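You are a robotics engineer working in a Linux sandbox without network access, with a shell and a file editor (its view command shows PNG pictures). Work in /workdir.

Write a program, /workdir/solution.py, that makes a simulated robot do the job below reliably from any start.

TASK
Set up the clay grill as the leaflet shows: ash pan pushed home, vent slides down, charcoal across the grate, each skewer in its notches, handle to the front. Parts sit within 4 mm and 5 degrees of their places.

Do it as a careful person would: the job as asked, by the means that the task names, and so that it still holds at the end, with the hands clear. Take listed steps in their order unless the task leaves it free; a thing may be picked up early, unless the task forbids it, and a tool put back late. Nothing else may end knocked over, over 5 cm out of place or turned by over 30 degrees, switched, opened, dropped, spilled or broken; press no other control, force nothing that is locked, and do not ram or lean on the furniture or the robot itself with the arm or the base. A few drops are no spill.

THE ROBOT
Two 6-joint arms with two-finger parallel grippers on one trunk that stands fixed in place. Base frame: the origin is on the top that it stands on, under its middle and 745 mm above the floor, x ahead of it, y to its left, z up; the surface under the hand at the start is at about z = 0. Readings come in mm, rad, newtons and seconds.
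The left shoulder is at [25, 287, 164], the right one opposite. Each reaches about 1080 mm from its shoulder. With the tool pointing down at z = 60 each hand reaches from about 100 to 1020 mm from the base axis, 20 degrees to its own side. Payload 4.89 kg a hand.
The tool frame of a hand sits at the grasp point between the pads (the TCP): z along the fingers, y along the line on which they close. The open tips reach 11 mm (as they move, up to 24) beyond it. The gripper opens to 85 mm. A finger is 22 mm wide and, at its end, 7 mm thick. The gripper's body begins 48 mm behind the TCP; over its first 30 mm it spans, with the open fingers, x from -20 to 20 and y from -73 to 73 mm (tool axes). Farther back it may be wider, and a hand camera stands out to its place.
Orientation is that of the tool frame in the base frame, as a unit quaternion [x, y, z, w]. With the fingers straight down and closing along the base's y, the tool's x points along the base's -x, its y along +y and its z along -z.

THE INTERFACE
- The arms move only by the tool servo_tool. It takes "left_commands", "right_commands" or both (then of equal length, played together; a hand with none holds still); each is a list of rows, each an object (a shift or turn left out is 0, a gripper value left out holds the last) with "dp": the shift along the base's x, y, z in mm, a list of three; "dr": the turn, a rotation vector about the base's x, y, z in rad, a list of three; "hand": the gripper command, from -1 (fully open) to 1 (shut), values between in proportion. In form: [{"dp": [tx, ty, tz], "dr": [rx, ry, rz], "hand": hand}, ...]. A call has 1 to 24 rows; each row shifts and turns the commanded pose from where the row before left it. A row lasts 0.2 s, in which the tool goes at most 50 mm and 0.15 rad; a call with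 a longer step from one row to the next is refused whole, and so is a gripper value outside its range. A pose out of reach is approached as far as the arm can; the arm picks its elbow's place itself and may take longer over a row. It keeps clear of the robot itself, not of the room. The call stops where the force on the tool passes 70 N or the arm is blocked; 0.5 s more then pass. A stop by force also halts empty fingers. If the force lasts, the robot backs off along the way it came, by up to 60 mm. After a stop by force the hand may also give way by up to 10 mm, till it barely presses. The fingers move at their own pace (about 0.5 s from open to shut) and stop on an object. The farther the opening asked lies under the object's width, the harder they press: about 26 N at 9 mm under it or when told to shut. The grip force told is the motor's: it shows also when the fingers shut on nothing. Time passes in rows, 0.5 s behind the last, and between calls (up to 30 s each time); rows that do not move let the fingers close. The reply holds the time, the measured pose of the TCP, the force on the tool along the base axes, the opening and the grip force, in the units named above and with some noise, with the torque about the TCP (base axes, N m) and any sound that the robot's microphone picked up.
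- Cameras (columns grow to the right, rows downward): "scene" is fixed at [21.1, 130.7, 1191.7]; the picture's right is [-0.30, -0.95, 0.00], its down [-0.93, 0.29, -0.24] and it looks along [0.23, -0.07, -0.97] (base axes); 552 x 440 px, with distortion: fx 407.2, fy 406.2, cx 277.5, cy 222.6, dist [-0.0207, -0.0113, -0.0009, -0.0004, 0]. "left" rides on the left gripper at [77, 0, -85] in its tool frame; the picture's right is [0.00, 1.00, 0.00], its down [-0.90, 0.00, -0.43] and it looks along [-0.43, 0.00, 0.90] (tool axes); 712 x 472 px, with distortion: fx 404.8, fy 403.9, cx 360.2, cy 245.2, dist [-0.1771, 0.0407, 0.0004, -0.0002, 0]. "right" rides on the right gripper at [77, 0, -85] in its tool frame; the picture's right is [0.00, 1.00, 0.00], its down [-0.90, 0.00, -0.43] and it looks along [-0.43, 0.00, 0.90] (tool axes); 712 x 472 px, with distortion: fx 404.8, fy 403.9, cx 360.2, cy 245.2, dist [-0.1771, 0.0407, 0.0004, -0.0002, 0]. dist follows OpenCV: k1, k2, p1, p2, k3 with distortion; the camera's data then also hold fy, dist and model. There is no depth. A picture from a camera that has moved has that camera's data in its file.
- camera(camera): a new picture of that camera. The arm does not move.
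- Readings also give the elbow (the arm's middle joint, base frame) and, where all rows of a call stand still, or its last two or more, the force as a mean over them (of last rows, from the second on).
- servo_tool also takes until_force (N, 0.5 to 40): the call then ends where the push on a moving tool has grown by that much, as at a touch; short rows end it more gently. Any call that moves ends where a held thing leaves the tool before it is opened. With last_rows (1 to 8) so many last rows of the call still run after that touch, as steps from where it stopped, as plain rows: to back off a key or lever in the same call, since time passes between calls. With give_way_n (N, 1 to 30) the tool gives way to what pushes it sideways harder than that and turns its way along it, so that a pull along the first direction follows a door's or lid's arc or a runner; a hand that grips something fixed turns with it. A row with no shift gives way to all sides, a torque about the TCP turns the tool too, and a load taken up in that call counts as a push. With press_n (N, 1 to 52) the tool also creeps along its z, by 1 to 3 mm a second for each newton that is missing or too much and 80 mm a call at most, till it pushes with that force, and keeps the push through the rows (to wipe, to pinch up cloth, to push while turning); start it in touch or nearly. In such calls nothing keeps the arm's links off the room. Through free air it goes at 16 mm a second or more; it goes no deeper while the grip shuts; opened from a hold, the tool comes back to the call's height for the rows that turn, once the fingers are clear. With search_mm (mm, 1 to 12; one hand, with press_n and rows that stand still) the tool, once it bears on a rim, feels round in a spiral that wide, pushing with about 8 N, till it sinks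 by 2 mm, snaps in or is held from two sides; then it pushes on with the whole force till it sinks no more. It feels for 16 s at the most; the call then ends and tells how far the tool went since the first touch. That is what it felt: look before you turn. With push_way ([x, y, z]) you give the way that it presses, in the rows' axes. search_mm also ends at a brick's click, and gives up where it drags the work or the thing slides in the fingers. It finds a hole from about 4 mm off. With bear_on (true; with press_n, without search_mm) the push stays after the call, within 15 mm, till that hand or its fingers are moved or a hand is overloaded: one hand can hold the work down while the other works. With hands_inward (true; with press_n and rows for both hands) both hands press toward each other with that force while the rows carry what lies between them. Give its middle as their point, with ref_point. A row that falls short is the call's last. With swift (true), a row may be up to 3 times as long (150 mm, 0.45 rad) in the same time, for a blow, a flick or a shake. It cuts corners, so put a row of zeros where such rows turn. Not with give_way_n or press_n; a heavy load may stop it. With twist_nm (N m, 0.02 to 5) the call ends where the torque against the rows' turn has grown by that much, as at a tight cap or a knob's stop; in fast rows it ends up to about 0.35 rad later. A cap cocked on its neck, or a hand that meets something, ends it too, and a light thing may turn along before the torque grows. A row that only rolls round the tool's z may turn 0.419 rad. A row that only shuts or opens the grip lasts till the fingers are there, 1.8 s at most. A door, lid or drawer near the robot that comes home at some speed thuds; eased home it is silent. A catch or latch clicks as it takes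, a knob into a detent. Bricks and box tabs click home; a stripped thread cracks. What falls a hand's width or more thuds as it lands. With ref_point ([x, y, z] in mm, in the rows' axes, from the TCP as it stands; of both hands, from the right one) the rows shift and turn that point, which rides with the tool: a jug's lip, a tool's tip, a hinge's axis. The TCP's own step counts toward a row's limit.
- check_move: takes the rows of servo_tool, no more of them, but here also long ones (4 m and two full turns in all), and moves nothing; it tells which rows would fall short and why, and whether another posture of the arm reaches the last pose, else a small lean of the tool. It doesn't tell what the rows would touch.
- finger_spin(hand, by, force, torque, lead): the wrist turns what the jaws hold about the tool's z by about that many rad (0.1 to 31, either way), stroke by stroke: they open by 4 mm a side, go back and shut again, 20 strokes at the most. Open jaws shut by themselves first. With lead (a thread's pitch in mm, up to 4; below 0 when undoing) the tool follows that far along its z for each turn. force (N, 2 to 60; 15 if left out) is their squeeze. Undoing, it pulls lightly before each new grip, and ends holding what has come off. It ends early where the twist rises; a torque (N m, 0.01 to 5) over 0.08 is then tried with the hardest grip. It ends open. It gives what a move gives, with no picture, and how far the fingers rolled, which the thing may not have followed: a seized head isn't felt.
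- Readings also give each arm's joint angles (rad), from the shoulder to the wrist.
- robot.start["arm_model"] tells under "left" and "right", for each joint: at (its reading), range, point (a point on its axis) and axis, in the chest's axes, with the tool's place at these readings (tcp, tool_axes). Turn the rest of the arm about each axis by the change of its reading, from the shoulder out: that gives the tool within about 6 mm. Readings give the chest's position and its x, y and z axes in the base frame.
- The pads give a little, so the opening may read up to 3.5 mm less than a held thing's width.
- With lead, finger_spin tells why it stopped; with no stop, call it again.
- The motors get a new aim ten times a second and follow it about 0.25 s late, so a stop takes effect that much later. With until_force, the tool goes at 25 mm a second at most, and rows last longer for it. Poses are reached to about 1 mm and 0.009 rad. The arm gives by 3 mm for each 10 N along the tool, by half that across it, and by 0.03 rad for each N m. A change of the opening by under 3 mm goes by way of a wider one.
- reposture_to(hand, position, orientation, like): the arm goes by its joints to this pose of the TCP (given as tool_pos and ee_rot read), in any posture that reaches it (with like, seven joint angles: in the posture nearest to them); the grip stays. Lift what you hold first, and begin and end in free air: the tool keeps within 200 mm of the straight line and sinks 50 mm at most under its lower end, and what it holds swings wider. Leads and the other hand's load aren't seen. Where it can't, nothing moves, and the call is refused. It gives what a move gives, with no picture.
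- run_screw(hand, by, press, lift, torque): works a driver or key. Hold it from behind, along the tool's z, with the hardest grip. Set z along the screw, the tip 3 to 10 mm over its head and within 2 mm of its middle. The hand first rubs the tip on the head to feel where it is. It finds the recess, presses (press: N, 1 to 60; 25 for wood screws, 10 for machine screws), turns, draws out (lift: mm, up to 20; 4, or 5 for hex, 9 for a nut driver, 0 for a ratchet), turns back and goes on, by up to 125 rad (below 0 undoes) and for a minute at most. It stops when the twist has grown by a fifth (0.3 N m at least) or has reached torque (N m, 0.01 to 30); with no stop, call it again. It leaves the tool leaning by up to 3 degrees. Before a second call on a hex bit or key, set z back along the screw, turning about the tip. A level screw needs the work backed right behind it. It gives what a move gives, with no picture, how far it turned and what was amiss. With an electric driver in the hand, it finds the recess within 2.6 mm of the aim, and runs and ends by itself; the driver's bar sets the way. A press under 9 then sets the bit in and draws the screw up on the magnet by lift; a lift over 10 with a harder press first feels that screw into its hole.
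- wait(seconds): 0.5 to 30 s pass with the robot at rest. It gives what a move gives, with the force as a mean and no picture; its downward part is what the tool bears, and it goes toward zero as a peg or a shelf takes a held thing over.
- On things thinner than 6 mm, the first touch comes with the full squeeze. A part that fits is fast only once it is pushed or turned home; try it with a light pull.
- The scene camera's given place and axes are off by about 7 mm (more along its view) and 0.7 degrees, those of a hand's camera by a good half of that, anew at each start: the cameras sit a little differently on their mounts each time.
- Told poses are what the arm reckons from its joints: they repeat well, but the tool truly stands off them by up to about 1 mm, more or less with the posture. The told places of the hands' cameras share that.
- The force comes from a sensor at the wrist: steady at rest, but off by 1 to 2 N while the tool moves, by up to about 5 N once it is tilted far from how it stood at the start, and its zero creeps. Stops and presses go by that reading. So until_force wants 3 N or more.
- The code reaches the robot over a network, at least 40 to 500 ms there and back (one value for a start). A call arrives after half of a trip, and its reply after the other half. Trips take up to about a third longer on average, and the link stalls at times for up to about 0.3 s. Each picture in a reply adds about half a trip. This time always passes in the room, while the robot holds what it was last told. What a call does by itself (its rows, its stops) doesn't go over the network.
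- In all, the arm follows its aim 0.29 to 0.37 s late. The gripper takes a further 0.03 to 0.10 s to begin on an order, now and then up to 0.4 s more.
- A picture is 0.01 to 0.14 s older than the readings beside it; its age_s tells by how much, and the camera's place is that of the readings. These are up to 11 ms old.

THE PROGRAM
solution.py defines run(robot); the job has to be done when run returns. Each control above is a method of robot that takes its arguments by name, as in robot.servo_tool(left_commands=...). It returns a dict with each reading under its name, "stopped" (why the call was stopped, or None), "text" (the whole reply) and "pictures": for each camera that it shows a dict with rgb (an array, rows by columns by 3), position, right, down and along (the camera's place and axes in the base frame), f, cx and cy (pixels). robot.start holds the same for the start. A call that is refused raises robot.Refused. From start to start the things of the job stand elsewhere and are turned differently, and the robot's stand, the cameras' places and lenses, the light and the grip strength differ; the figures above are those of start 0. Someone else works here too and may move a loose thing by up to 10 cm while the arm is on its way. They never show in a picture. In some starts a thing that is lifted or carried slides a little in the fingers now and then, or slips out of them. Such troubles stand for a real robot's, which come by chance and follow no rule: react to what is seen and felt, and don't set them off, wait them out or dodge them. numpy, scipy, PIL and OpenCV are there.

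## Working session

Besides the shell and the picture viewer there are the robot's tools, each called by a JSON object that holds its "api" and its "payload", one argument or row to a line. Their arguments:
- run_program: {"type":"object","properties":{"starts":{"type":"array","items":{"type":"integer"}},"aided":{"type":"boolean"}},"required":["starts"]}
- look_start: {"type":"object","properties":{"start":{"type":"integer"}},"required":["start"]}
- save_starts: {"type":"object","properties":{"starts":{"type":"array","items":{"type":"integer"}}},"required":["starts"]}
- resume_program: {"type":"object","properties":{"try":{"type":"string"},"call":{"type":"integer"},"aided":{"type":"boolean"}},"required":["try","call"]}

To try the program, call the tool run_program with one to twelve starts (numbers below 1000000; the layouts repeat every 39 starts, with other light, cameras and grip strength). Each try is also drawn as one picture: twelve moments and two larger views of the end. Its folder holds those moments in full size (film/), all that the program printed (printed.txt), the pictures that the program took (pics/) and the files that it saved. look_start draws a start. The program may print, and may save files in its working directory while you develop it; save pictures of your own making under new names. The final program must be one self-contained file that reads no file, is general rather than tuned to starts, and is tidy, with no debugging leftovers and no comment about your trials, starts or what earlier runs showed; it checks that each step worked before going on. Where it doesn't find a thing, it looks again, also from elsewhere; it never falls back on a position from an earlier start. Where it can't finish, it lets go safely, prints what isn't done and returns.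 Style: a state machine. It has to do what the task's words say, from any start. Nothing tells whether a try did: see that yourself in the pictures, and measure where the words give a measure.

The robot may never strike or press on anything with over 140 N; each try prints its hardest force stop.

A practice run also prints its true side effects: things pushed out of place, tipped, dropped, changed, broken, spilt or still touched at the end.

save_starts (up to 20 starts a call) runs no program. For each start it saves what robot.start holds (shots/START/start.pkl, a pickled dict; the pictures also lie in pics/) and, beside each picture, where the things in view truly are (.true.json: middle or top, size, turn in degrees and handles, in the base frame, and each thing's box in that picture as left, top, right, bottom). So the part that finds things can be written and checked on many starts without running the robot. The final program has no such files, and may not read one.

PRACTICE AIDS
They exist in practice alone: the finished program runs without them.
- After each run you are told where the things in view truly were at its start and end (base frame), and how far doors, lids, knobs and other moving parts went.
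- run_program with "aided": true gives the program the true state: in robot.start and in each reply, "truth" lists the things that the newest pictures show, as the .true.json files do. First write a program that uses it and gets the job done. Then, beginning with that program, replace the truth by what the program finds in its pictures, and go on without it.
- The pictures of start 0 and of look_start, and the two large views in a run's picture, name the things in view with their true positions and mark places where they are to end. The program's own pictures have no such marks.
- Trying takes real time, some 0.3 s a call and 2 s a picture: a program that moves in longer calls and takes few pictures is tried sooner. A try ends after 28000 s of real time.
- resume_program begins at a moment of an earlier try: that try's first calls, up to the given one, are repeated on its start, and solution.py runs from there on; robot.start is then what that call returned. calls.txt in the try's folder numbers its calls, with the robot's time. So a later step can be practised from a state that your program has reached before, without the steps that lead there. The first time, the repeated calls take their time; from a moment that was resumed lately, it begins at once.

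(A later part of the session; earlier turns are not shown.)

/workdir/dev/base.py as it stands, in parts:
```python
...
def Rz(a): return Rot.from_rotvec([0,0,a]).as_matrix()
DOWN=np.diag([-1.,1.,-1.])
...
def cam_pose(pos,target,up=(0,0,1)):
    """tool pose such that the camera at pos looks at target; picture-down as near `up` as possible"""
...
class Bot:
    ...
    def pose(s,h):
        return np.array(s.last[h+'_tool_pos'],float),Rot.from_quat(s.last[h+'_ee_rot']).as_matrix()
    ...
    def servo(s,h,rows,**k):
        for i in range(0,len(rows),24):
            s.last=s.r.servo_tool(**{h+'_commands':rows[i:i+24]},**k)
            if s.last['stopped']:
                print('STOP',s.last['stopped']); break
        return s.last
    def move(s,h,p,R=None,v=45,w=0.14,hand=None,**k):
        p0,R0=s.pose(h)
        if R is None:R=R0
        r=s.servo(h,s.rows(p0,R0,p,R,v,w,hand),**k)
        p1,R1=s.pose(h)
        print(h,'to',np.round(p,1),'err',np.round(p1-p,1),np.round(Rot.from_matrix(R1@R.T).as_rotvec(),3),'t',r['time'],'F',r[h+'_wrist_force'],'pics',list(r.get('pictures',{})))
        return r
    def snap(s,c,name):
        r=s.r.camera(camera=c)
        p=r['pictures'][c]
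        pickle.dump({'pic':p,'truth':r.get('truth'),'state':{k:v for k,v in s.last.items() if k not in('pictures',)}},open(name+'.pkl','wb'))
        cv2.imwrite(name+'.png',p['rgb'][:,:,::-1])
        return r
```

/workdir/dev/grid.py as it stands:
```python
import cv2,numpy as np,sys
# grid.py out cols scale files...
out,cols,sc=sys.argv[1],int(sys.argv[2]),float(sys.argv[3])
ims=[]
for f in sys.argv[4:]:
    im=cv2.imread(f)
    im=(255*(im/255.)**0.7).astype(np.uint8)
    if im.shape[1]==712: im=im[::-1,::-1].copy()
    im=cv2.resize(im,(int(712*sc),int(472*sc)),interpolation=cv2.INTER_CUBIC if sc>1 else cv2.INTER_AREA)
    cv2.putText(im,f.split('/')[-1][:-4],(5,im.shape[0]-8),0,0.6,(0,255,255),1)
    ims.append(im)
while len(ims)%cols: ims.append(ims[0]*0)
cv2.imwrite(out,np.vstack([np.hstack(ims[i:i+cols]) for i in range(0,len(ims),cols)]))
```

View /workdir/runs/005_start1/film.png

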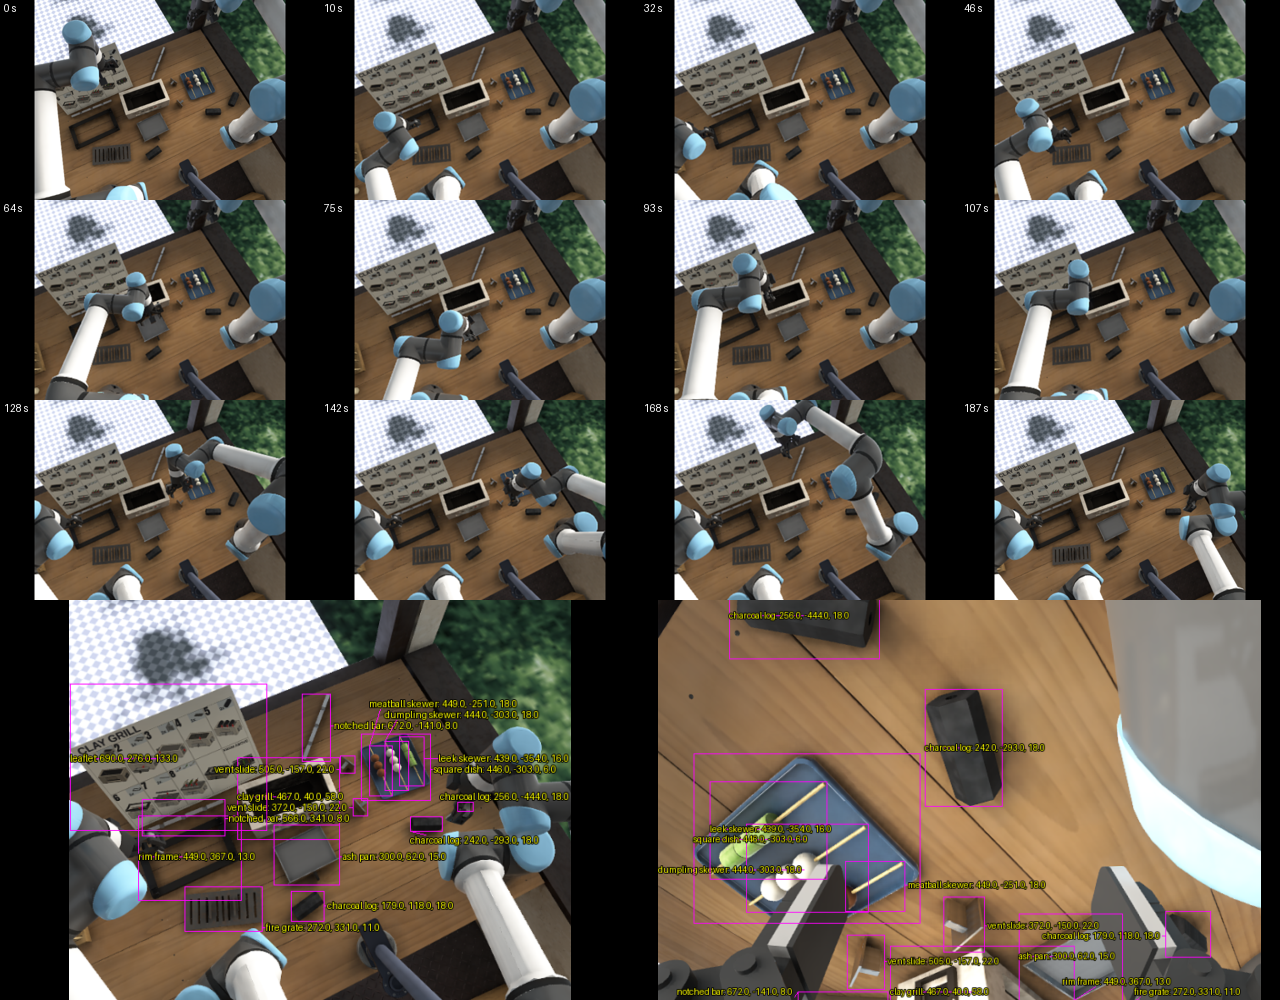

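```bash
cd /workdir; cat > dev/fitlib.py <<'E'
"""dev only: parametric wire models fitted to pictures"""
import pickle,glob,numpy as np,cv2
from scipy.spatial.transform import Rotation as Rot
from scipy.spatial import ConvexHull
from scipy.optimize import least_squares
np.set_printoptions(precision=2,suppress=True,linewidth=170)
def T(p=(0,0,0),r=(0,0,0)):
    M=np.eye(4);M[:3,:3]=Rot.from_rotvec(r).as_matrix();M[:3,3]=p;return M
def ap(M,P): return P@M[:3,:3].T+M[:3,3]
_s=0.4302;_c=np.sqrt(1-_s*_s)
MOUNT=np.eye(4);MOUNT[:3,:3]=np.c_[[0,1,0],[-_c,0,-_s],[-_s,0,_c]];MOUNT[:3,3]=[76.7,0,-84.4]
def proj(P):
    x=P[:,0]/P[:,2];y=P[:,1]/P[:,2];r=x*x+y*y
    k=1-0.1771*r+0.0407*r*r;p1,p2=0.0004,-0.0002
    return np.c_[404.8*(x*k+2*p1*x*y+p2*(r+2*x*x))+360.2,403.9*(y*k+p1*(r+2*y*y)+2*p2*x*y)+245.2]
class V:
    def __init__(s,f,hand):
        d=pickle.load(open(f,'rb'));p=d['pic'];s.name=f.split('/')[-1][:-4];s.hand=hand;s.rgb=p['rgb']
        C=Rot.from_matrix(np.c_[p['right'],p['down'],p['along']]).as_matrix()
        s.tool=np.eye(4);s.tool[:3,:3]=C@MOUNT[:3,:3].T;s.tool[:3,3]=d['state'][hand+'_tool_pos']
        s.told=np.array(p['position']);s.gap=d['state'][hand+'_finger_gap']
        f=np.log(cv2.GaussianBlur(s.rgb.astype(np.float32),(0,0),0.7)+12)
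        s.F=np.dstack([f.mean(2),1.5*(f[...,0]-f[...,2]),1.5*(f[...,1]-0.5*(f[...,0]+f[...,2]))])
def box(x0,x1,y0,y1,z0,z1): return np.array([[x,y,z] for x in(x0,x1) for y in(y0,y1) for z in(z0,z1)],float)
def rect(x0,x1,y0,y1,z): return loop([[x0,y0,z],[x1,y0,z],[x1,y1,z],[x0,y1,z]])
def loop(P): return [(P[i],P[(i+1)%len(P)]) for i in range(len(P))]
def hidden(P,eye,solids):
    out=np.zeros(len(P),bool);D=eye-P;L=np.linalg.norm(D,axis=1);D=D/L[:,None]
    for S in solids:
        E=ConvexHull(S).equations
        a=P@E[:,:3].T+E[:,3]+0.15;b=D@E[:,:3].T
        t=-a/np.where(abs(b)<1e-9,1e-9,b)
        lo=np.where(b<0,t,0).max(1).clip(0);hi=np.where(b>=0,t,1e9).min(1)
        out|=(hi>lo)&(lo<L)
    return out
def finger_mask(uv):
    u,v=uv.T;u=abs(u-363)
    return (v>308)&(u>135)&((u<250)|(v>400))
def samples(edges,counts):
    E=np.array(edges,float)
    i=np.repeat(np.arange(len(E)),counts);t=np.concatenate([(np.arange(c)+1)/(c+1) for c in counts])
    d=E[i,1]-E[i,0]
    return E[i,0]+d*t[:,None],d/np.linalg.norm(d,axis=1)[:,None],i
def seek(v,uv,tn,reach):
    n=np.c_[-tn[:,1],tn[:,0]];o=np.arange(-reach-1,reach+1.01,0.25)
    pr=0
    for k in(-3,-1.5,0,1.5,3):
        q=(uv[:,None]+n[:,None]*o[None,:,None]+k*tn[:,None]).astype(np.float32)
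        pr=pr+cv2.remap(v.F,q[...,0],q[...,1],cv2.INTER_CUBIC)/5
    g=np.linalg.norm(pr[:,6:]-pr[:,:-6],axis=2);o=o[3:-3]
    pk=np.zeros_like(g,bool);pk[:,1:-1]=(g[:,1:-1]>g[:,:-2])&(g[:,1:-1]>=g[:,2:])
    sc=np.where(pk&(g>0.035),np.sqrt(g)*np.exp(-0.5*(o/(0.7*reach))**2),0)
    j=sc.argmax(1);ok=sc.max(1)>0
    return uv+n*o[j][:,None],n,ok,g[np.arange(len(g)),j]
def fit(views,models,par,free,reaches=(8,5,3,2,2),step=3,nofinger=()):
    """models: list of (fn(par)->(pose or 'tool',edges,solids), view filter)"""
    par=dict(par);keys=list(free)
    def cam(v,p):
        M=v.tool@MOUNT@T([p.get(v.hand+k,0) for k in 'xyz'],[p.get(v.hand+k,0)/300 for k in 'abc'])
        M[:3,3]+=[p.get(v.name+k,0) for k in 'xyz'];M[2,3]+=p.get(v.hand+'dz',0)
        return M
    p0=dict(par)
    for reach in reaches:
        obs=[]
        built=[fn(par) for fn,_ in models]
        for mi,(fn,flt) in enumerate(models):
            M,edges,solids=built[mi]
            cn=[max(1,int(np.linalg.norm(np.subtract(*e))/(step if not isinstance(M,str) else 1.5))) for e in edges]
            P,D,ei=samples(edges,cn)
            for v in views:
                if not flt(v): continue
                C=cam(v,par);Mw=v.tool if isinstance(M,str) else M
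                A=np.linalg.inv(C)@Mw;Pc=ap(A,P)
                ok=(Pc[:,2]>30)&(Pc[:,2]<480)&(np.hypot(Pc[:,0],Pc[:,1])<1.3*Pc[:,2])
                uv=proj(Pc);ok&=(uv>8).all(1)&(uv<[704,464]).all(1)
                if not isinstance(M,str):
                    if v.name not in nofinger: ok&=~finger_mask(uv)
                    ws=[ap(b[0],s) for b in built if not isinstance(b[0],str) for s in b[2]]
                    if ok.any(): ok[ok]&=~hidden(ap(Mw,P[ok]),C[:3,3],ws)
                if ok.sum()<3: continue
                tn=proj(ap(A,P[ok]+D[ok]))-uv[ok];tn/=np.linalg.norm(tn,axis=1)[:,None]
                q,n,good,g=seek(v,uv[ok],tn,reach)
                idx=np.flatnonzero(ok)[good]
                obs.append((mi,v,cn,idx,q[good],n[good],np.minimum(g[good]/0.15,1)))
        def res(x,parts=False):
            p=dict(par);p.update(zip(keys,x));bs=[fn(p) for fn,_ in models];pts={};cams={};out=[]
            for mi,v,cn,idx,q,n,w in obs:
                if mi not in pts: pts[mi]=samples(bs[mi][1],cn)[0]
                if v.name not in cams: cams[v.name]=np.linalg.inv(cam(v,p))
                Mw=v.tool if isinstance(bs[mi][0],str) else bs[mi][0]
                out.append(((proj(ap(cams[v.name]@Mw,pts[mi][idx]))-q)*n).sum(1)*w)
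            if parts: return out
            return np.concatenate(out+[[(x[i]-p0.get(k,0))/free[k]*0.7 for i,k in enumerate(keys)]])
        x=np.array([par.get(k,0) for k in keys],float)
        for it in range(3):
            r=res(x);J=np.array([(res(x+0.01*e)-r)/0.01 for e in np.eye(len(x))]).T
            dx=np.zeros(len(x))
            for k in range(8):
                w=1/(1+((r+J@dx)/(0.25*reach))**2);w[-len(x):]=1
                dx=-np.linalg.solve(J.T@(J*w[:,None]),J.T@(w*r))
            x+=dx
            if abs(dx).max()<0.3: break
        par.update(zip(keys,x))
    print('median residual',np.median(abs(res(x))),len(r))
    return par,cam
def overlay(v,models,par,cam,sc=2,crop=None,gamma=0.6):
    im=(255*(v.rgb[:,:,::-1]/255.)**gamma).astype(np.uint8);im=cv2.resize(im,None,fx=sc,fy=sc,interpolation=cv2.INTER_CUBIC)
    built=[fn(par) for fn,_ in models];ws=[ap(b[0],s) for b in built if not isinstance(b[0],str) for s in b[2]]
    for M,edges,solids in built:
        cn=[max(1,int(np.linalg.norm(np.subtract(*e))/1.5)) for e in edges];P=samples(edges,cn)[0]
        C=cam(v,par);W=ap(v.tool if isinstance(M,str) else M,P);Pc=ap(np.linalg.inv(C),W)
        ok=(Pc[:,2]>20)&(np.hypot(Pc[:,0],Pc[:,1])<1.4*Pc[:,2])
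        if not isinstance(M,str): ok&=~hidden(W,C[:3,3],ws)
        for u in (proj(Pc[ok])+0.5)*sc-0.5: cv2.circle(im,(int(round(u[0])),int(round(u[1]))),1 if sc>2.5 else 0,(0,0,255),-1)
    im=im[::-1,::-1]
    if crop: im=im[int(crop[1]*sc):int(crop[3]*sc),int(crop[0]*sc):int(crop[2]*sc)]
    return im.copy()
E
cat > dev/dims.py <<'E'
from fitlib import *
def P(p,k): return T([p[k+'x'],p[k+'y'],p.get(k+'z',0)],[0,0,np.radians(p[k+'t'])])
def grill_top(p):
    a,b,c,d=p['gL'],p['gW'],p['gl'],p['gw']
    return P(p,'g'),rect(-a,a,-b,b,115)+rect(-c,c,-d,d,115),[box(-a,a,-b,-d,4,115),box(-a,a,d,b,4,115),box(-a,-c,-b,b,4,115),box(c,a,-b,b,4,115)]
def grate(p):
    a,b,h=p['fL'],p['fW'],p['fh'];e=rect(-a,a,-b,b,h);s=[box(-a,a,-b,b,0,h)]
    for x in (0,p['s1'],-p['s1'],p['s2'],-p['s2'],p['s3'],-p['s3'],p['s4'],-p['s4']): e+=rect(x-p['sw'],x+p['sw'],-p['sl'],p['sl'],h)
    for k in(1,-1):
        s.append(box(k*p['r0'],k*p['r1'],-p['rl'],p['rl'],h,22));e+=rect(k*p['r0'],k*p['r1'],-p['rl'],p['rl'],22)
    return P(p,'f'),e,s
def bar(k):
    def f(p):
        a,b,n,w=p['bL'],p['bW'],p['bn'],p['bw'];xs=[-a,-n-w,-n+w,-w,w,n-w,n+w,a];e=[]
        for i in range(4): e+=rect(xs[2*i],xs[2*i+1],-b,b,p['bh'])
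        return P(p,k),e,[]
    return f
def pan(p):
    w,y1,h,t,W,H=p['pw'],p['py1'],p['ph'],p['pth'],p['pW'],p['pH'];y0=p['py0'];yf=p['pyf']
    e=[([-w,y0,h],[-w,y1,h]),([-w,y1,h],[w,y1,h]),([w,y1,h],[w,y0,h])]+rect(-W,W,yf,y0,H)+rect(-p['kw'],p['kw'],-72,yf,p['kh'])
    return P(p,'p'),e,[box(-w,w,y0,y1,0,h),box(-W,W,yf,y0,0,H),box(-p['kw'],p['kw'],-72,yf,0,p['kh'])]
def slide(k):
    def f(p):
        w,x1=p['vw'],p['vx1']
        return P(p,k),rect(-15,x1,-w,w,p['vh'])+rect(x1,p['vx2'],-p['tw'],p['tw'],p['th']),[box(-15,x1,-w,w,0,p['vh']),box(x1,p['vx2'],-p['tw'],p['tw'],0,p['th'])]
    return f
def rim(p):
    a,b,c,d,h,l=p['mL'],p['mW'],p['ml'],p['mw'],p['mh'],p['mb']
    return P(p,'m'),rect(-a,a,-b,b,h)+rect(-c,c,-d,d,h)+rect(-a,a,-b,b,l),[box(-a,a,-b,-d,8,h),box(-a,a,d,b,8,h),box(-a,-c,-b,b,8,h),box(c,a,-b,b,8,h),box(-a,a,b-2,b,l,h),box(-a,a,-b,2-b,l,h),box(-a,2-a,-b,b,l,h),box(a-2,a,-b,b,l,h)]
par=dict(gx=467,gy=40,gt=-95,gL=125,gW=67.5,gl=108,gw=50.5,fx=272,fy=331,ft=-109,fL=105,fW=48,fh=5,s1=16,s2=46,s3=66,s4=86,sw=3,sl=35,r0=33,r1=37,rl=25,
 b1x=566,b1y=341,b1t=-91,b2x=672,b2y=-141,b2t=136,bL=123,bW=6,bn=65,bw=7,bh=16,px=300,py=62,pt=-89,pw=73,py1=72,ph=20,pth=2,pW=80,pH=30,py0=-44,pyf=-46,kw=4,kh=26,
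 v1x=372,v1y=-150,v1t=-76,v2x=505,v2y=-157,v2t=116,vw=25,vx1=-12.5,vh=44,vx2=15,tw=4,th=36,mx=449,my=367,mt=91,mL=129,mW=71.5,ml=108,mw=50.5,mh=14,mb=0)
views=[V(f,'left' if int(f[-6:-4])<19 else 'right') for f in sorted(glob.glob('../runs/005_start1/*.pkl'),key=lambda s:s[-6:]) if f[-6:-4] not in('08','28')]
al=lambda v:True
models=[(grill_top,al),(grate,al),(bar('b1'),al),(bar('b2'),al),(pan,al),(slide('v1'),al),(slide('v2'),al),(rim,al)]
if __name__=='__main__':
    free={h+k:4 for h in('left','right') for k in 'xyzabc'}
    par,cam=fit(views,models,par,free,reaches=(14,10,6))
    print({k:round(par[k],2) for k in free})
    free.update({k:(0.3 if k[-1] in 'xyt' and len(k)<=3 else 3) for k in par if k not in free})
    par,cam=fit(views,models,par,free,reaches=(6,4,3))
    free.update({v.name+k:0.1 for v in views for k in 'xyz'});free.update(leftdz=1,rightdz=1)
    par,cam=fit(views,models,par,free,reaches=(3,2))
    print({k:round(float(par[k]),1) for k in free if '_' not in k})
    print(np.array([[par[v.name+k] for k in 'xyz'] for v in views]).T)
    pickle.dump(par,open('par5.pkl','wb'))
    d={v.name:v for v in views}
    ims=[overlay(d[n],models,par,cam,sc=1.5) for n in('rim_01','grate_06','pan_11','slide_20')]
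    cv2.imwrite('a.png',np.vstack([np.hstack(ims[:2]),np.hstack(ims[2:])]))
E
cd dev; time python3 dims.py
```

```text
median residual 0.9701004865181059 15773
{'leftx': np.float64(-2.8), 'lefty': np.float64(-2.68), 'leftz': np.float64(1.59), 'lefta': np.float64(-0.12), 'leftb': np.float64(-0.02), 'leftc': np.float64(-1.4), 'rightx': np.float64(-2.43), 'righty': np.float64(2.34), 'rightz': np.float64(4.64), 'righta': np.float64(0.53), 'rightb': np.float64(-0.49), 'rightc': np.float64(-1.42)}
median residual 0.2582752051030923 15422
median residual 0.24024871251222626 15342
{'leftx': -3.1, 'lefty': -1.6, 'leftz': 1.9, 'lefta': 1.2, 'leftb': 0.3, 'leftc': -1.3, 'rightx': -2.6, 'righty': 0.8, 'rightz': 6.4, 'righta': -1.2, 'rightb': -0.6, 'rightc': -2.2, 'gx': 467.1, 'gy': 39.4, 'gt': -94.7, 'gL': 124.5, 'gW': 67.4, 'gl': 105.0, 'gw': 48.3, 'fx': 272.2, 'fy': 330.9, 'ft': -109.1, 'fL': 105.1, 'fW': 48.0, 'fh': 6.0, 's1': 15.9, 's2': 44.1, 's3': 66.1, 's4': 88.0, 'sw': 2.6, 'sl': 33.5, 'r0': 35.0, 'r1': 38.5, 'rl': 24.4, 'b1x': 565.5, 'b1y': 340.9, 'b1t': -91.5, 'b2x': 672.4, 'b2y': -141.4, 'b2t': 136.4, 'bL': 123.4, 'bW': 6.6, 'bn': 66.0, 'bw': 6.7, 'bh': 16.0, 'px': 300.6, 'py': 62.0, 'pt': -88.7, 'pw': 75.6, 'py1': 71.5, 'ph': 16.1, 'pth': 2.0, 'pW': 80.0, 'pH': 30.2, 'py0': -46.1, 'pyf': -46.1, 'kw': 3.6, 'kh': 26.8, 'v1x': 371.6, 'v1y': -149.6, 'v1t': -76.3, 'v2x': 505.0, 'v2y': -157.8, 'v2t': 115.6, 'vw': 25.1, 'vx1': -11.3, 'vh': 43.9, 'vx2': 15.1, 'tw': 5.0, 'th': 33.2, 'mx': 448.7, 'my': 366.9, 'mt': 90.6, 'mL': 128.8, 'mW': 71.1, 'ml': 107.0, 'mw': 49.5, 'mh': 15.3, 'mb': 1.0, 'leftdz': 0.5, 'rightdz': 0.2}
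[[ 0.05  0.17 -0.07 -0.12 -0.13  0.13  0.11  0.15 -0.02  0.09  0.02 -0.12  0.14 -0.16 -0.12 -0.03  0.05  0.06 -0.14  0.02 -0.1   0.09 -0.   -0.08 -0.01  0.05  0.  ]
 [ 0.08  0.15  0.1  -0.13 -0.02 -0.19  0.01 -0.18 -0.01 -0.01  0.18 -0.18  0.07 -0.06 -0.12  0.14  0.12  0.18 -0.07 -0.08 -0.04 -0.09  0.02  0.05  0.13  0.01  0.  ]
 [-0.05  0.02 -0.    0.07 -0.   -0.11  0.05  0.15 -0.07 -0.03 -0.07 -0.14  0.11 -0.02  0.11  0.24  0.04 -0.3   0.09 -0.14 -0.01 -0.08 -0.01  0.04  0.12 -0.02  0.  ]]
real	0m11.299s
user	0m12.555s
sys	0m0.296s
```

View /workdir/dev/a.png

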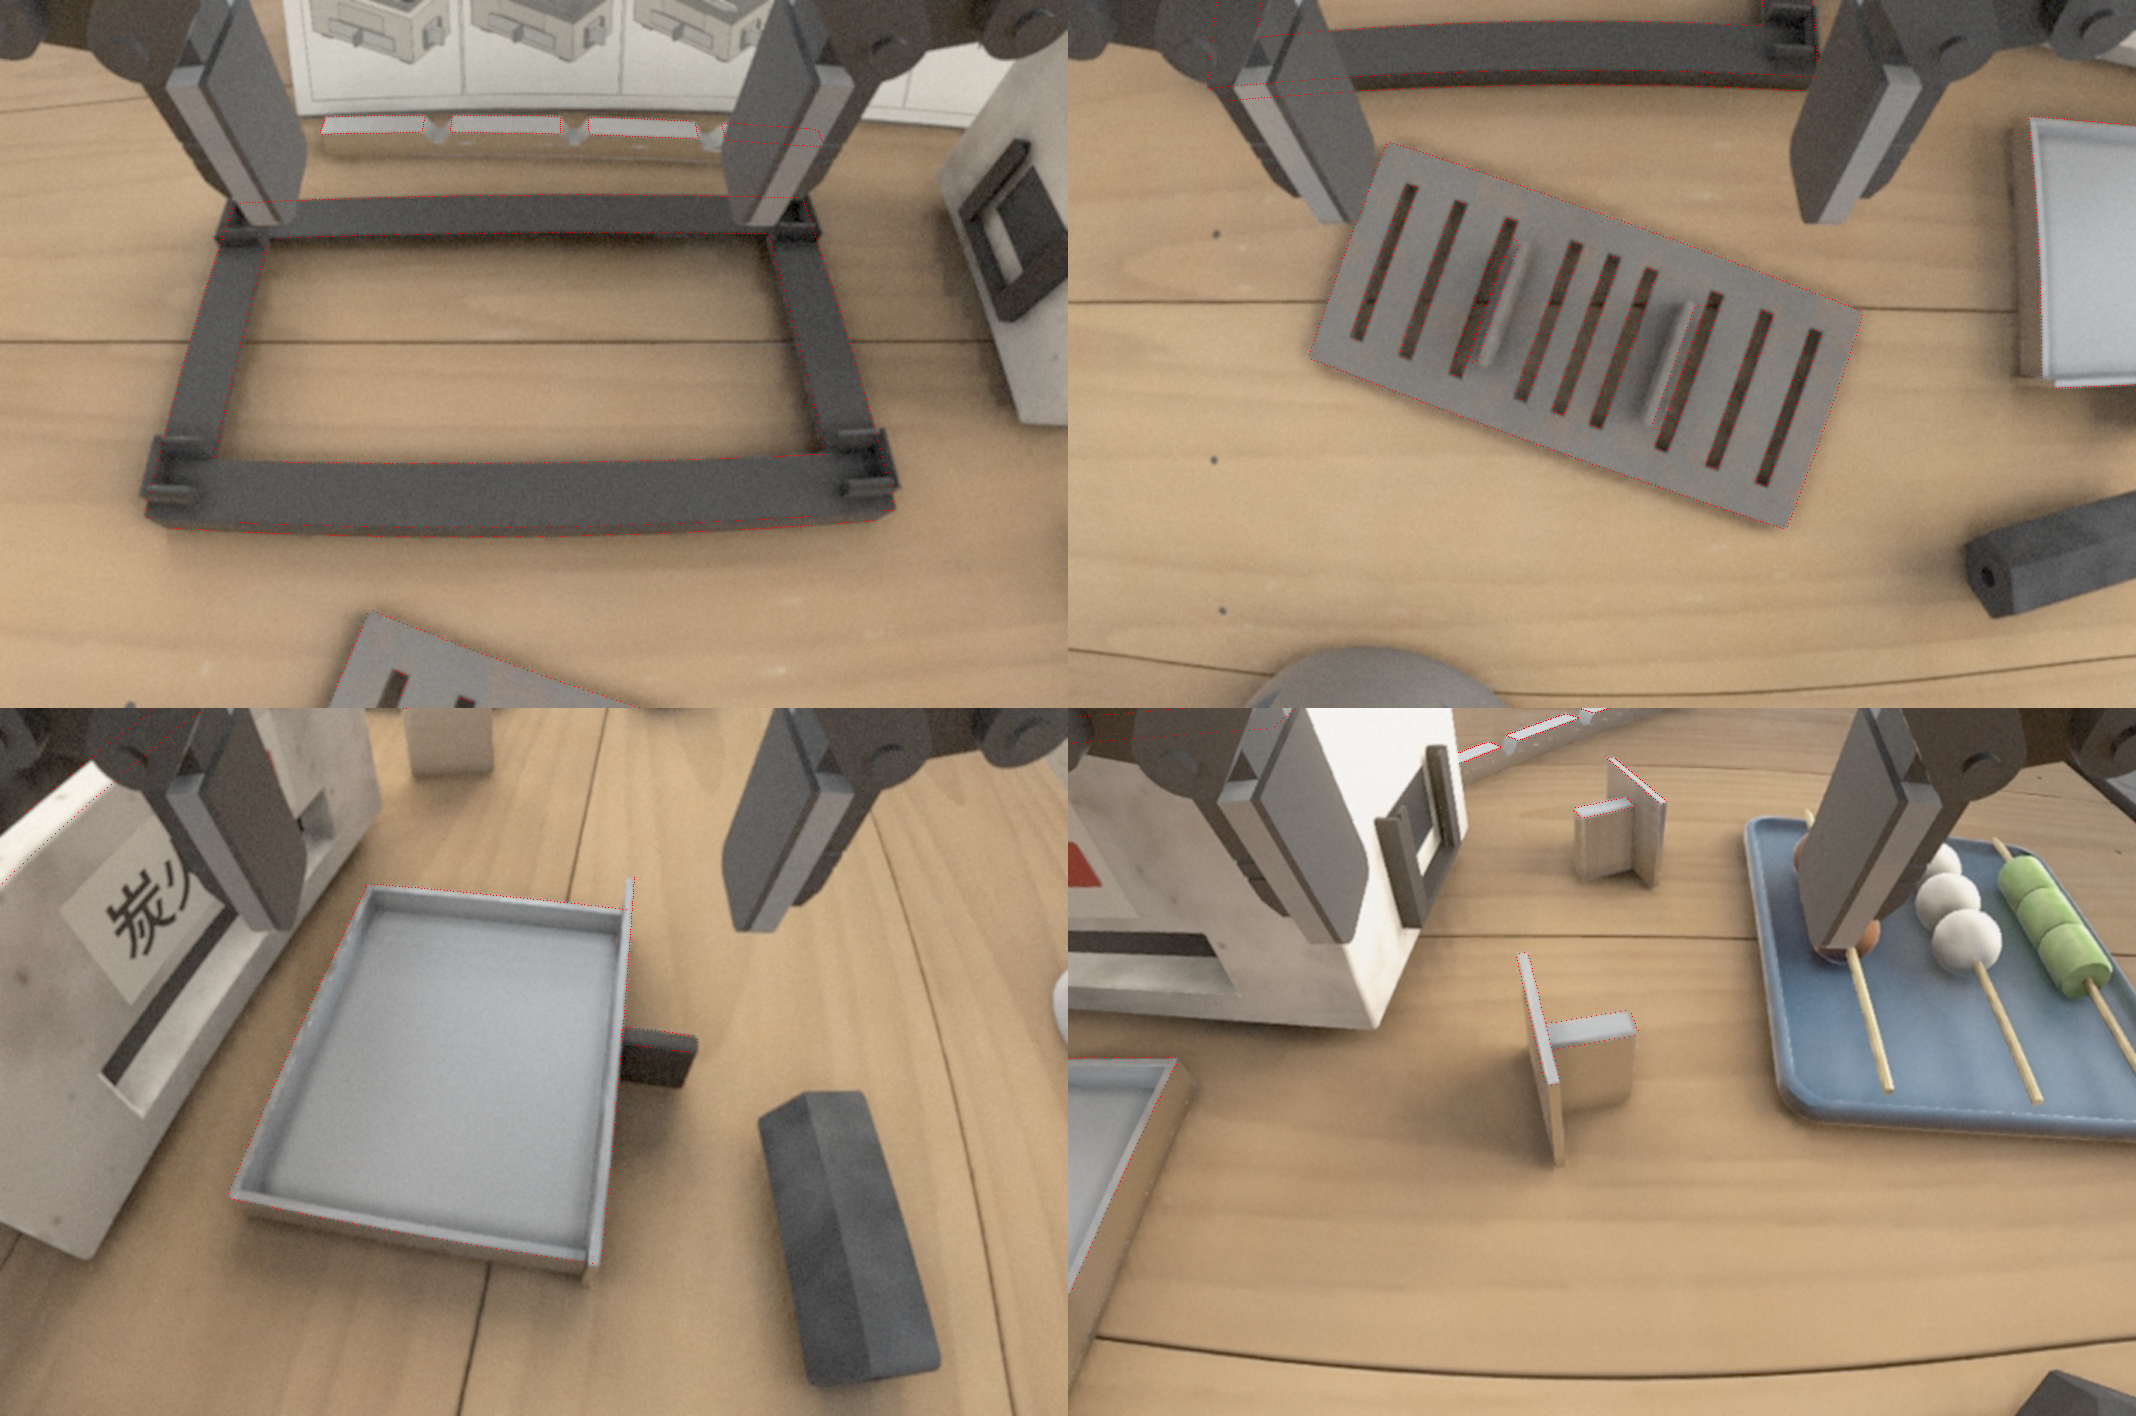

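```bash
cd /workdir; cat > dev/e3.py <<'E'
def run(robot):
    b=Bot(robot)
    k=[0]
    def shot(h,name,p,yaw,tilt,safe=200):
        R=Rz(math.radians(yaw))@Rot.from_rotvec([0,-math.radians(tilt),0]).as_matrix()@DOWN
        p0,R0=b.pose(h)
        if safe:
            b.move(h,[p0[0],p0[1],max(p0[2],safe)])
            b.move(h,[p[0],p[1],max(p[2],safe)],R)
        b.move(h,p,R)
        b.servo(h,[{}]*2)
        b.snap(h,f'{name}_{k[0]:02d}'); k[0]+=1
    G=Rz(math.radians(-94.7)); g=np.array([467.1,39.4,0])
    W=lambda *a: g+G@np.array(a,float)
    b.move('right',[500,-500,300])
    # rails, left end; tool heading toward +x of grill
    shot('left','rail',W(-150,0,75),-94.7,15)
    shot('left','rail',W(-150,0,60),-94.7,30,0)
    shot('left','rail',W(-120,0,130),-94.7,-10)
    shot('left','rail',W(-160,0,70),-94.7+35,25)
    # slot
    shot('left','slot',W(0,-95,50),-4.7,40)
    shot('left','slot',W(-60,-95,60),-4.7,30,0)
    shot('left','slot',W(60,-95,60),-4.7,30,0)
    # inside
    shot('left','in',W(-20,0,135),-94.7,0)
    shot('left','in',W(40,0,135),-94.7,0,0)
    shot('left','in',W(0,10,135),-4.7,-10,0)
    # pockets
    shot('left','pock',[440,480,40],0,0)
    shot('left','pock',[400,480,40],0,15,0)
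    shot('left','pock',[390,450,40],-90,0,0)
    shot('left','pock',[390,490,40],-90,25,0)
    shot('left','pock',[440,500,45],-90,45,0)
    b.move('left',[440,400,200],DOWN)
    # leaflet, bottom right and top right panels
    for y,z in [(105,55),(185,55),(105,165)]:
        x=600+z*0.6
        n=np.array([-0.78,0,0.62])
        t=np.array([x,y,z])
        p,R=cam_pose(t+n*160+[0,0,20],t+[0,0,20])
        print(p)
        b.move('left',[p[0],p[1],max(200,p[2])],R)
        b.move('left',p,R);b.servo('left',[{}]*2)
        b.snap('left',f'leaf_{k[0]:02d}'); k[0]+=1
    # small corrections
    b.move('left',[400,300,250],DOWN)
    for i in range(4):
        b.move('left',[400,300,250],DOWN)
    for i in range(4):
        r=b.servo('left',[{}]);print(r['left_tool_pos'],r['left_ee_rot'])
    for hand in (-1,-0.5,0,0.25,0.5,0.7,0.85,1):
        r=b.servo('left',[{'hand':hand},{},{}]);print(hand,r['left_finger_gap'],r['left_grasp_force'],r['time'])
        b.snap('left',f'gap_{k[0]:02d}'); k[0]+=1
    # the hand seen by the other one
    b.move('left',[450,120,300],DOWN,hand=-1)
    p,R=cam_pose([450,-180,400],[450,120,380])
    b.move('right',p,R);b.servo('right',[{}]*2);b.snap('right','hand_90')
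    b.move('left',[450,120,300],Rz(math.pi/2)@DOWN);b.servo('left',[{}]*2);b.snap('right','hand_91')
    b.servo('left',[{'hand':0.1},{},{}]);b.snap('right','hand_92')
    b.servo('left',[{'hand':0.85},{},{}]);b.snap('right','hand_93')
    print(robot.check_move(left_commands=[{'dp':[-400,200,-200],'dr':[0,0,1]}]))
E
cat dev/base.py dev/e3.py > solution.py
```

```text
(no output)
```

{"api": "run_program", "payload": {
  "starts": [1]
}}

```text
start 1: the program ran to its end; ended at 127 s after 108 calls; force stops 1, the hardest at 70 N; side effects: none; picture: runs/006_start1/film.png
truly, at the start (base frame, mm): clay grill middle [467.0, 40.0, 58.0], turned -95.0 degrees; ash pan middle [300.0, 62.0, 15.0], turned -89.0 degrees; fire grate middle [272.0, 331.0, 11.0], turned -109.0 degrees; charcoal log middle [242.0, -293.0, 18.0], turned 156.0 degrees; charcoal log middle [179.0, 118.0, 18.0], turned -170.0 degrees; charcoal log middle [256.0, -444.0, 18.0], turned 36.0 degrees; vent slide middle [372.0, -150.0, 22.0], turned -76.0 degrees; vent slide middle [505.0, -157.0, 22.0], turned 116.0 degrees; rim frame middle [449.0, 367.0, 13.0], turned 91.0 degrees; notched bar middle [566.0, 341.0, 8.0], turned -91.0 degrees; notched bar middle [672.0, -141.0, 8.0], turned 136.0 degrees; dumpling skewer middle [444.0, -303.0, 18.0], turned -95.0 degrees; leek skewer middle [439.0, -354.0, 16.0], turned -95.0 degrees; meatball skewer middle [449.0, -251.0, 18.0], turned -95.0 degrees; leaflet middle [690.0, 276.0, 133.0], turned -89.0 degrees; square dish middle [446.0, -303.0, 6.0], turned -95.0 degrees
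truly, at the end (base frame, mm): clay grill middle [468.0, 40.0, 58.0], turned -95.0 degrees; ash pan middle [300.0, 62.0, 15.0], turned -89.0 degrees; fire grate middle [272.0, 331.0, 11.0], turned -109.0 degrees; charcoal log middle [242.0, -293.0, 18.0], turned 156.0 degrees; charcoal log middle [179.0, 118.0, 18.0], turned -170.0 degrees; charcoal log middle [256.0, -444.0, 18.0], turned 36.0 degrees; vent slide middle [372.0, -150.0, 22.0], turned -76.0 degrees; vent slide middle [505.0, -157.0, 22.0], turned 116.0 degrees; rim frame middle [441.0, 417.0, 13.0], turned 91.0 degrees; notched bar middle [566.0, 341.0, 8.0], turned -91.0 degrees; notched bar middle [672.0, -141.0, 8.0], turned 136.0 degrees; dumpling skewer middle [444.0, -303.0, 18.0], turned -95.0 degrees; leek skewer middle [439.0, -354.0, 16.0], turned -95.0 degrees; meatball skewer middle [449.0, -251.0, 18.0], turned -95.0 degrees; leaflet middle [690.0, 276.0, 133.0], turned -89.0 degrees
 0.0] pics []
left to [440 500  45] err [ 0.3  0.8 -0.5] [-0.     0.002  0.002] t 68.7 F [-0.7, -0.9, -0.1] pics []
left to [440 400 200] err [-0.3 -0.1 -0.5] [ 0.002 -0.004 -0.002] t 73.5 F [0.2, 0.4, 0.2] pics []
[614.78675018 105.         131.85304396]
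left to [614.8 105.  200. ] err [ 0.4 -0.3  0.1] [-0.004  0.003 -0.001] t 76.2 F [-0.6, -0.5, 0.4] pics []
left to [614.8 105.  131.9] err [-0.5 -0.2 -0.1] [-0.002  0.005  0.001] t 77.4 F [-0.8, -0.8, 0.5] pics []
[614.78675018 185.         131.85304396]
left to [614.8 185.  200. ] err [ 0.3  0.6 -0.8] [ 0.002 -0.003  0.   ] t 80.2 F [-0.1, -0.5, 0.2] pics []
left to [614.8 185.  131.9] err [0.  0.1 0.3] [ 0.004 -0.003  0.001] t 81.4 F [-0.6, -0.7, 0.5] pics []
[680.78675018 105.         241.85304396]
left to [680.8 105.  241.9] err [ 0.3  0.1 -0.1] [-0.002  0.003  0.001] t 84.5 F [-0.2, -0.6, 0.1] pics []
left to [680.8 105.  241.9] err [ 0.3  0.1 -0.1] [-0.004  0.001  0.001] t 85.4 F [-0.3, -0.5, 0.1] pics []
left to [400 300 250] err [-0.1 -0.7 -0.4] [ 0.    -0.008 -0.006] t 89.2 F [-0.3, -0.6, 0.6] pics []
left to [400 300 250] err [-0.3  0.7  0. ] [0.006 0.004 0.004] t 90.2 F [-0.1, -0.2, 0.1] pics []
left to [400 300 250] err [0.3 0.5 0.4] [-0.002  0.008  0.004] t 91.2 F [-0.2, -1.0, -0.2] pics []
left to [400 300 250] err [-0.2 -0.3  0.5] [-0.006  0.    -0.004] t 92.3 F [0.3, -0.2, 0.2] pics []
left to [400 300 250] err [-0.5 -0.3 -0.7] [ 0.004 -0.006 -0.006] t 93.2 F [0.3, -0.1, 0.6] pics []
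[399.6, 299.7, 249.3] [0.003, 1.0, 0.002, 0.003]
[399.6, 299.7, 249.3] [0.003, 1.0, 0.002, 0.003]
[399.6, 299.7, 249.3] [0.003, 1.0, 0.002, 0.003]
[399.6, 299.7, 249.3] [0.003, 1.0, 0.002, 0.003]
-1 85.3 0.1 98.6
-0.5 64.5 0.1 100.4
0 42.4 0.1 102.2
0.25 32.5 0.1 104.0
0.5 21.3 0.0 105.8
0.7 12.5 0.1 107.6
0.85 6.5 0.0 109.4
1 0.0 20.4 111.2
left to [450 120 300] err [-0.4 -0.5 -0.2] [0.002 0.    0.002] t 113.2 F [-0.3, 0.6, 0.0] pics []
right to [450.  -68.2 425.8] err [-1.4  0.6  0.5] [-0.005  0.003 -0.003] t 116.8 F [0.1, -1.3, 0.5] pics []
left to [450 120 300] err [ 0.  -0.1 -0.4] [-0.003  0.003  0.001] t 121.4 F [-0.1, 0.0, 0.2] pics []
{'stopped': None, 'text': "left hand would fall short: row 1 (row 1: the arm would meet the robot's body; short by 129.0 mm and 0.262 rad; no clear posture reaches the last pose from here)", 'left hand would fall short': "row 1 (row 1: the arm would meet the robot's body; short by 129.0 mm and 0.262 rad; no clear posture reaches the last pose from here)", 'pictures': {}}
```

```bash
cd /workdir/runs/006_start1; grep -n -B2 -A3 STOP printed.txt | cut -c1-220; awk '/err/' printed.txt | sed -n 1,45p | cut -c1-130 | awk -F'err' '{print $1 "|" $2}' | grep -n "" | sed -n 28,42p; python3 ../../dev/grid.py ../../dev/a.png 3 1 rail_00.png rail_02.png rail_03.png slot_05.png in_07.png in_08.png pock_10.png pock_12.png pock_14.png
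```

```text
9-left to [477.1 158.7 200. ] err [-0.4  0.1 -0.5] [0. 0. 0.] t 18.7 F [-0.1, -0.3, 0.0] pics []
10-left to [480.2 198.9 200. ] err [ 0.2 -0.3  0.5] [ 0.005 -0.004 -0.001] t 20.9 F [-0.5, -0.8, 0.6] pics []
11:STOP stopped in row 3 (left hand): the force on the tool passed its limit at 70 N (the readings are from after the stop); the commanded pose is now the measured one
12-left to [480.2 198.9  70. ] err [ 1.  -0.1 51.2] [-0.001  0.003 -0.012] t 22.2 F [-1.8, 1.5, 4.8] pics []
13-left to [481.2 198.8 200. ] err [ 0.5 -0.2  0.1] [ 0.004 -0.004  0.006] t 24.8 F [-0.3, -0.9, -0.3] pics []
14-left to [372.4  47.2 200. ] err [-0.1 -0.2 -0.1] [-0.003 -0.005  0.002] t 27.2 F [-0.1, -0.5, 0.8] pics []
28:left to [440 500  45] | [ 0.3  0.8 -0.5] [-0.     0.002  0.002] t 68.7 F [-0.7, -0.9, -0.1] pics []
29:left to [440 400 200] | [-0.3 -0.1 -0.5] [ 0.002 -0.004 -0.002] t 73.5 F [0.2, 0.4, 0.2] pics []
30:left to [614.8 105.  200. ] | [ 0.4 -0.3  0.1] [-0.004  0.003 -0.001] t 76.2 F [-0.6, -0.5, 0.4] pics []
31:left to [614.8 105.  131.9] | [-0.5 -0.2 -0.1] [-0.002  0.005  0.001] t 77.4 F [-0.8, -0.8, 0.5] pics []
32:left to [614.8 185.  200. ] | [ 0.3  0.6 -0.8] [ 0.002 -0.003  0.   ] t 80.2 F [-0.1, -0.5, 0.2] pics []
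33:left to [614.8 185.  131.9] | [0.  0.1 0.3] [ 0.004 -0.003  0.001] t 81.4 F [-0.6, -0.7, 0.5] pics []
34:left to [680.8 105.  241.9] | [ 0.3  0.1 -0.1] [-0.002  0.003  0.001] t 84.5 F [-0.2, -0.6, 0.1] pics []
35:left to [680.8 105.  241.9] | [ 0.3  0.1 -0.1] [-0.004  0.001  0.001] t 85.4 F [-0.3, -0.5, 0.1] pics []
36:left to [400 300 250] | [-0.1 -0.7 -0.4] [ 0.    -0.008 -0.006] t 89.2 F [-0.3, -0.6, 0.6] pics []
37:left to [400 300 250] | [-0.3  0.7  0. ] [0.006 0.004 0.004] t 90.2 F [-0.1, -0.2, 0.1] pics []
38:left to [400 300 250] | [0.3 0.5 0.4] [-0.002  0.008  0.004] t 91.2 F [-0.2, -1.0, -0.2] pics []
39:left to [400 300 250] | [-0.2 -0.3  0.5] [-0.006  0.    -0.004] t 92.3 F [0.3, -0.2, 0.2] pics []
40:left to [400 300 250] | [-0.5 -0.3 -0.7] [ 0.004 -0.006 -0.006] t 93.2 F [0.3, -0.1, 0.6] pics []
41:left to [450 120 300] | [-0.4 -0.5 -0.2] [0.002 0.    0.002] t 113.2 F [-0.3, 0.6, 0.0] pics []
42:right to [450.  -68.2 425.8] | [-1.4  0.6  0.5] [-0.005  0.003 -0.003] t 116.8 F [0.1, -1.3, 0.5] pics []
```

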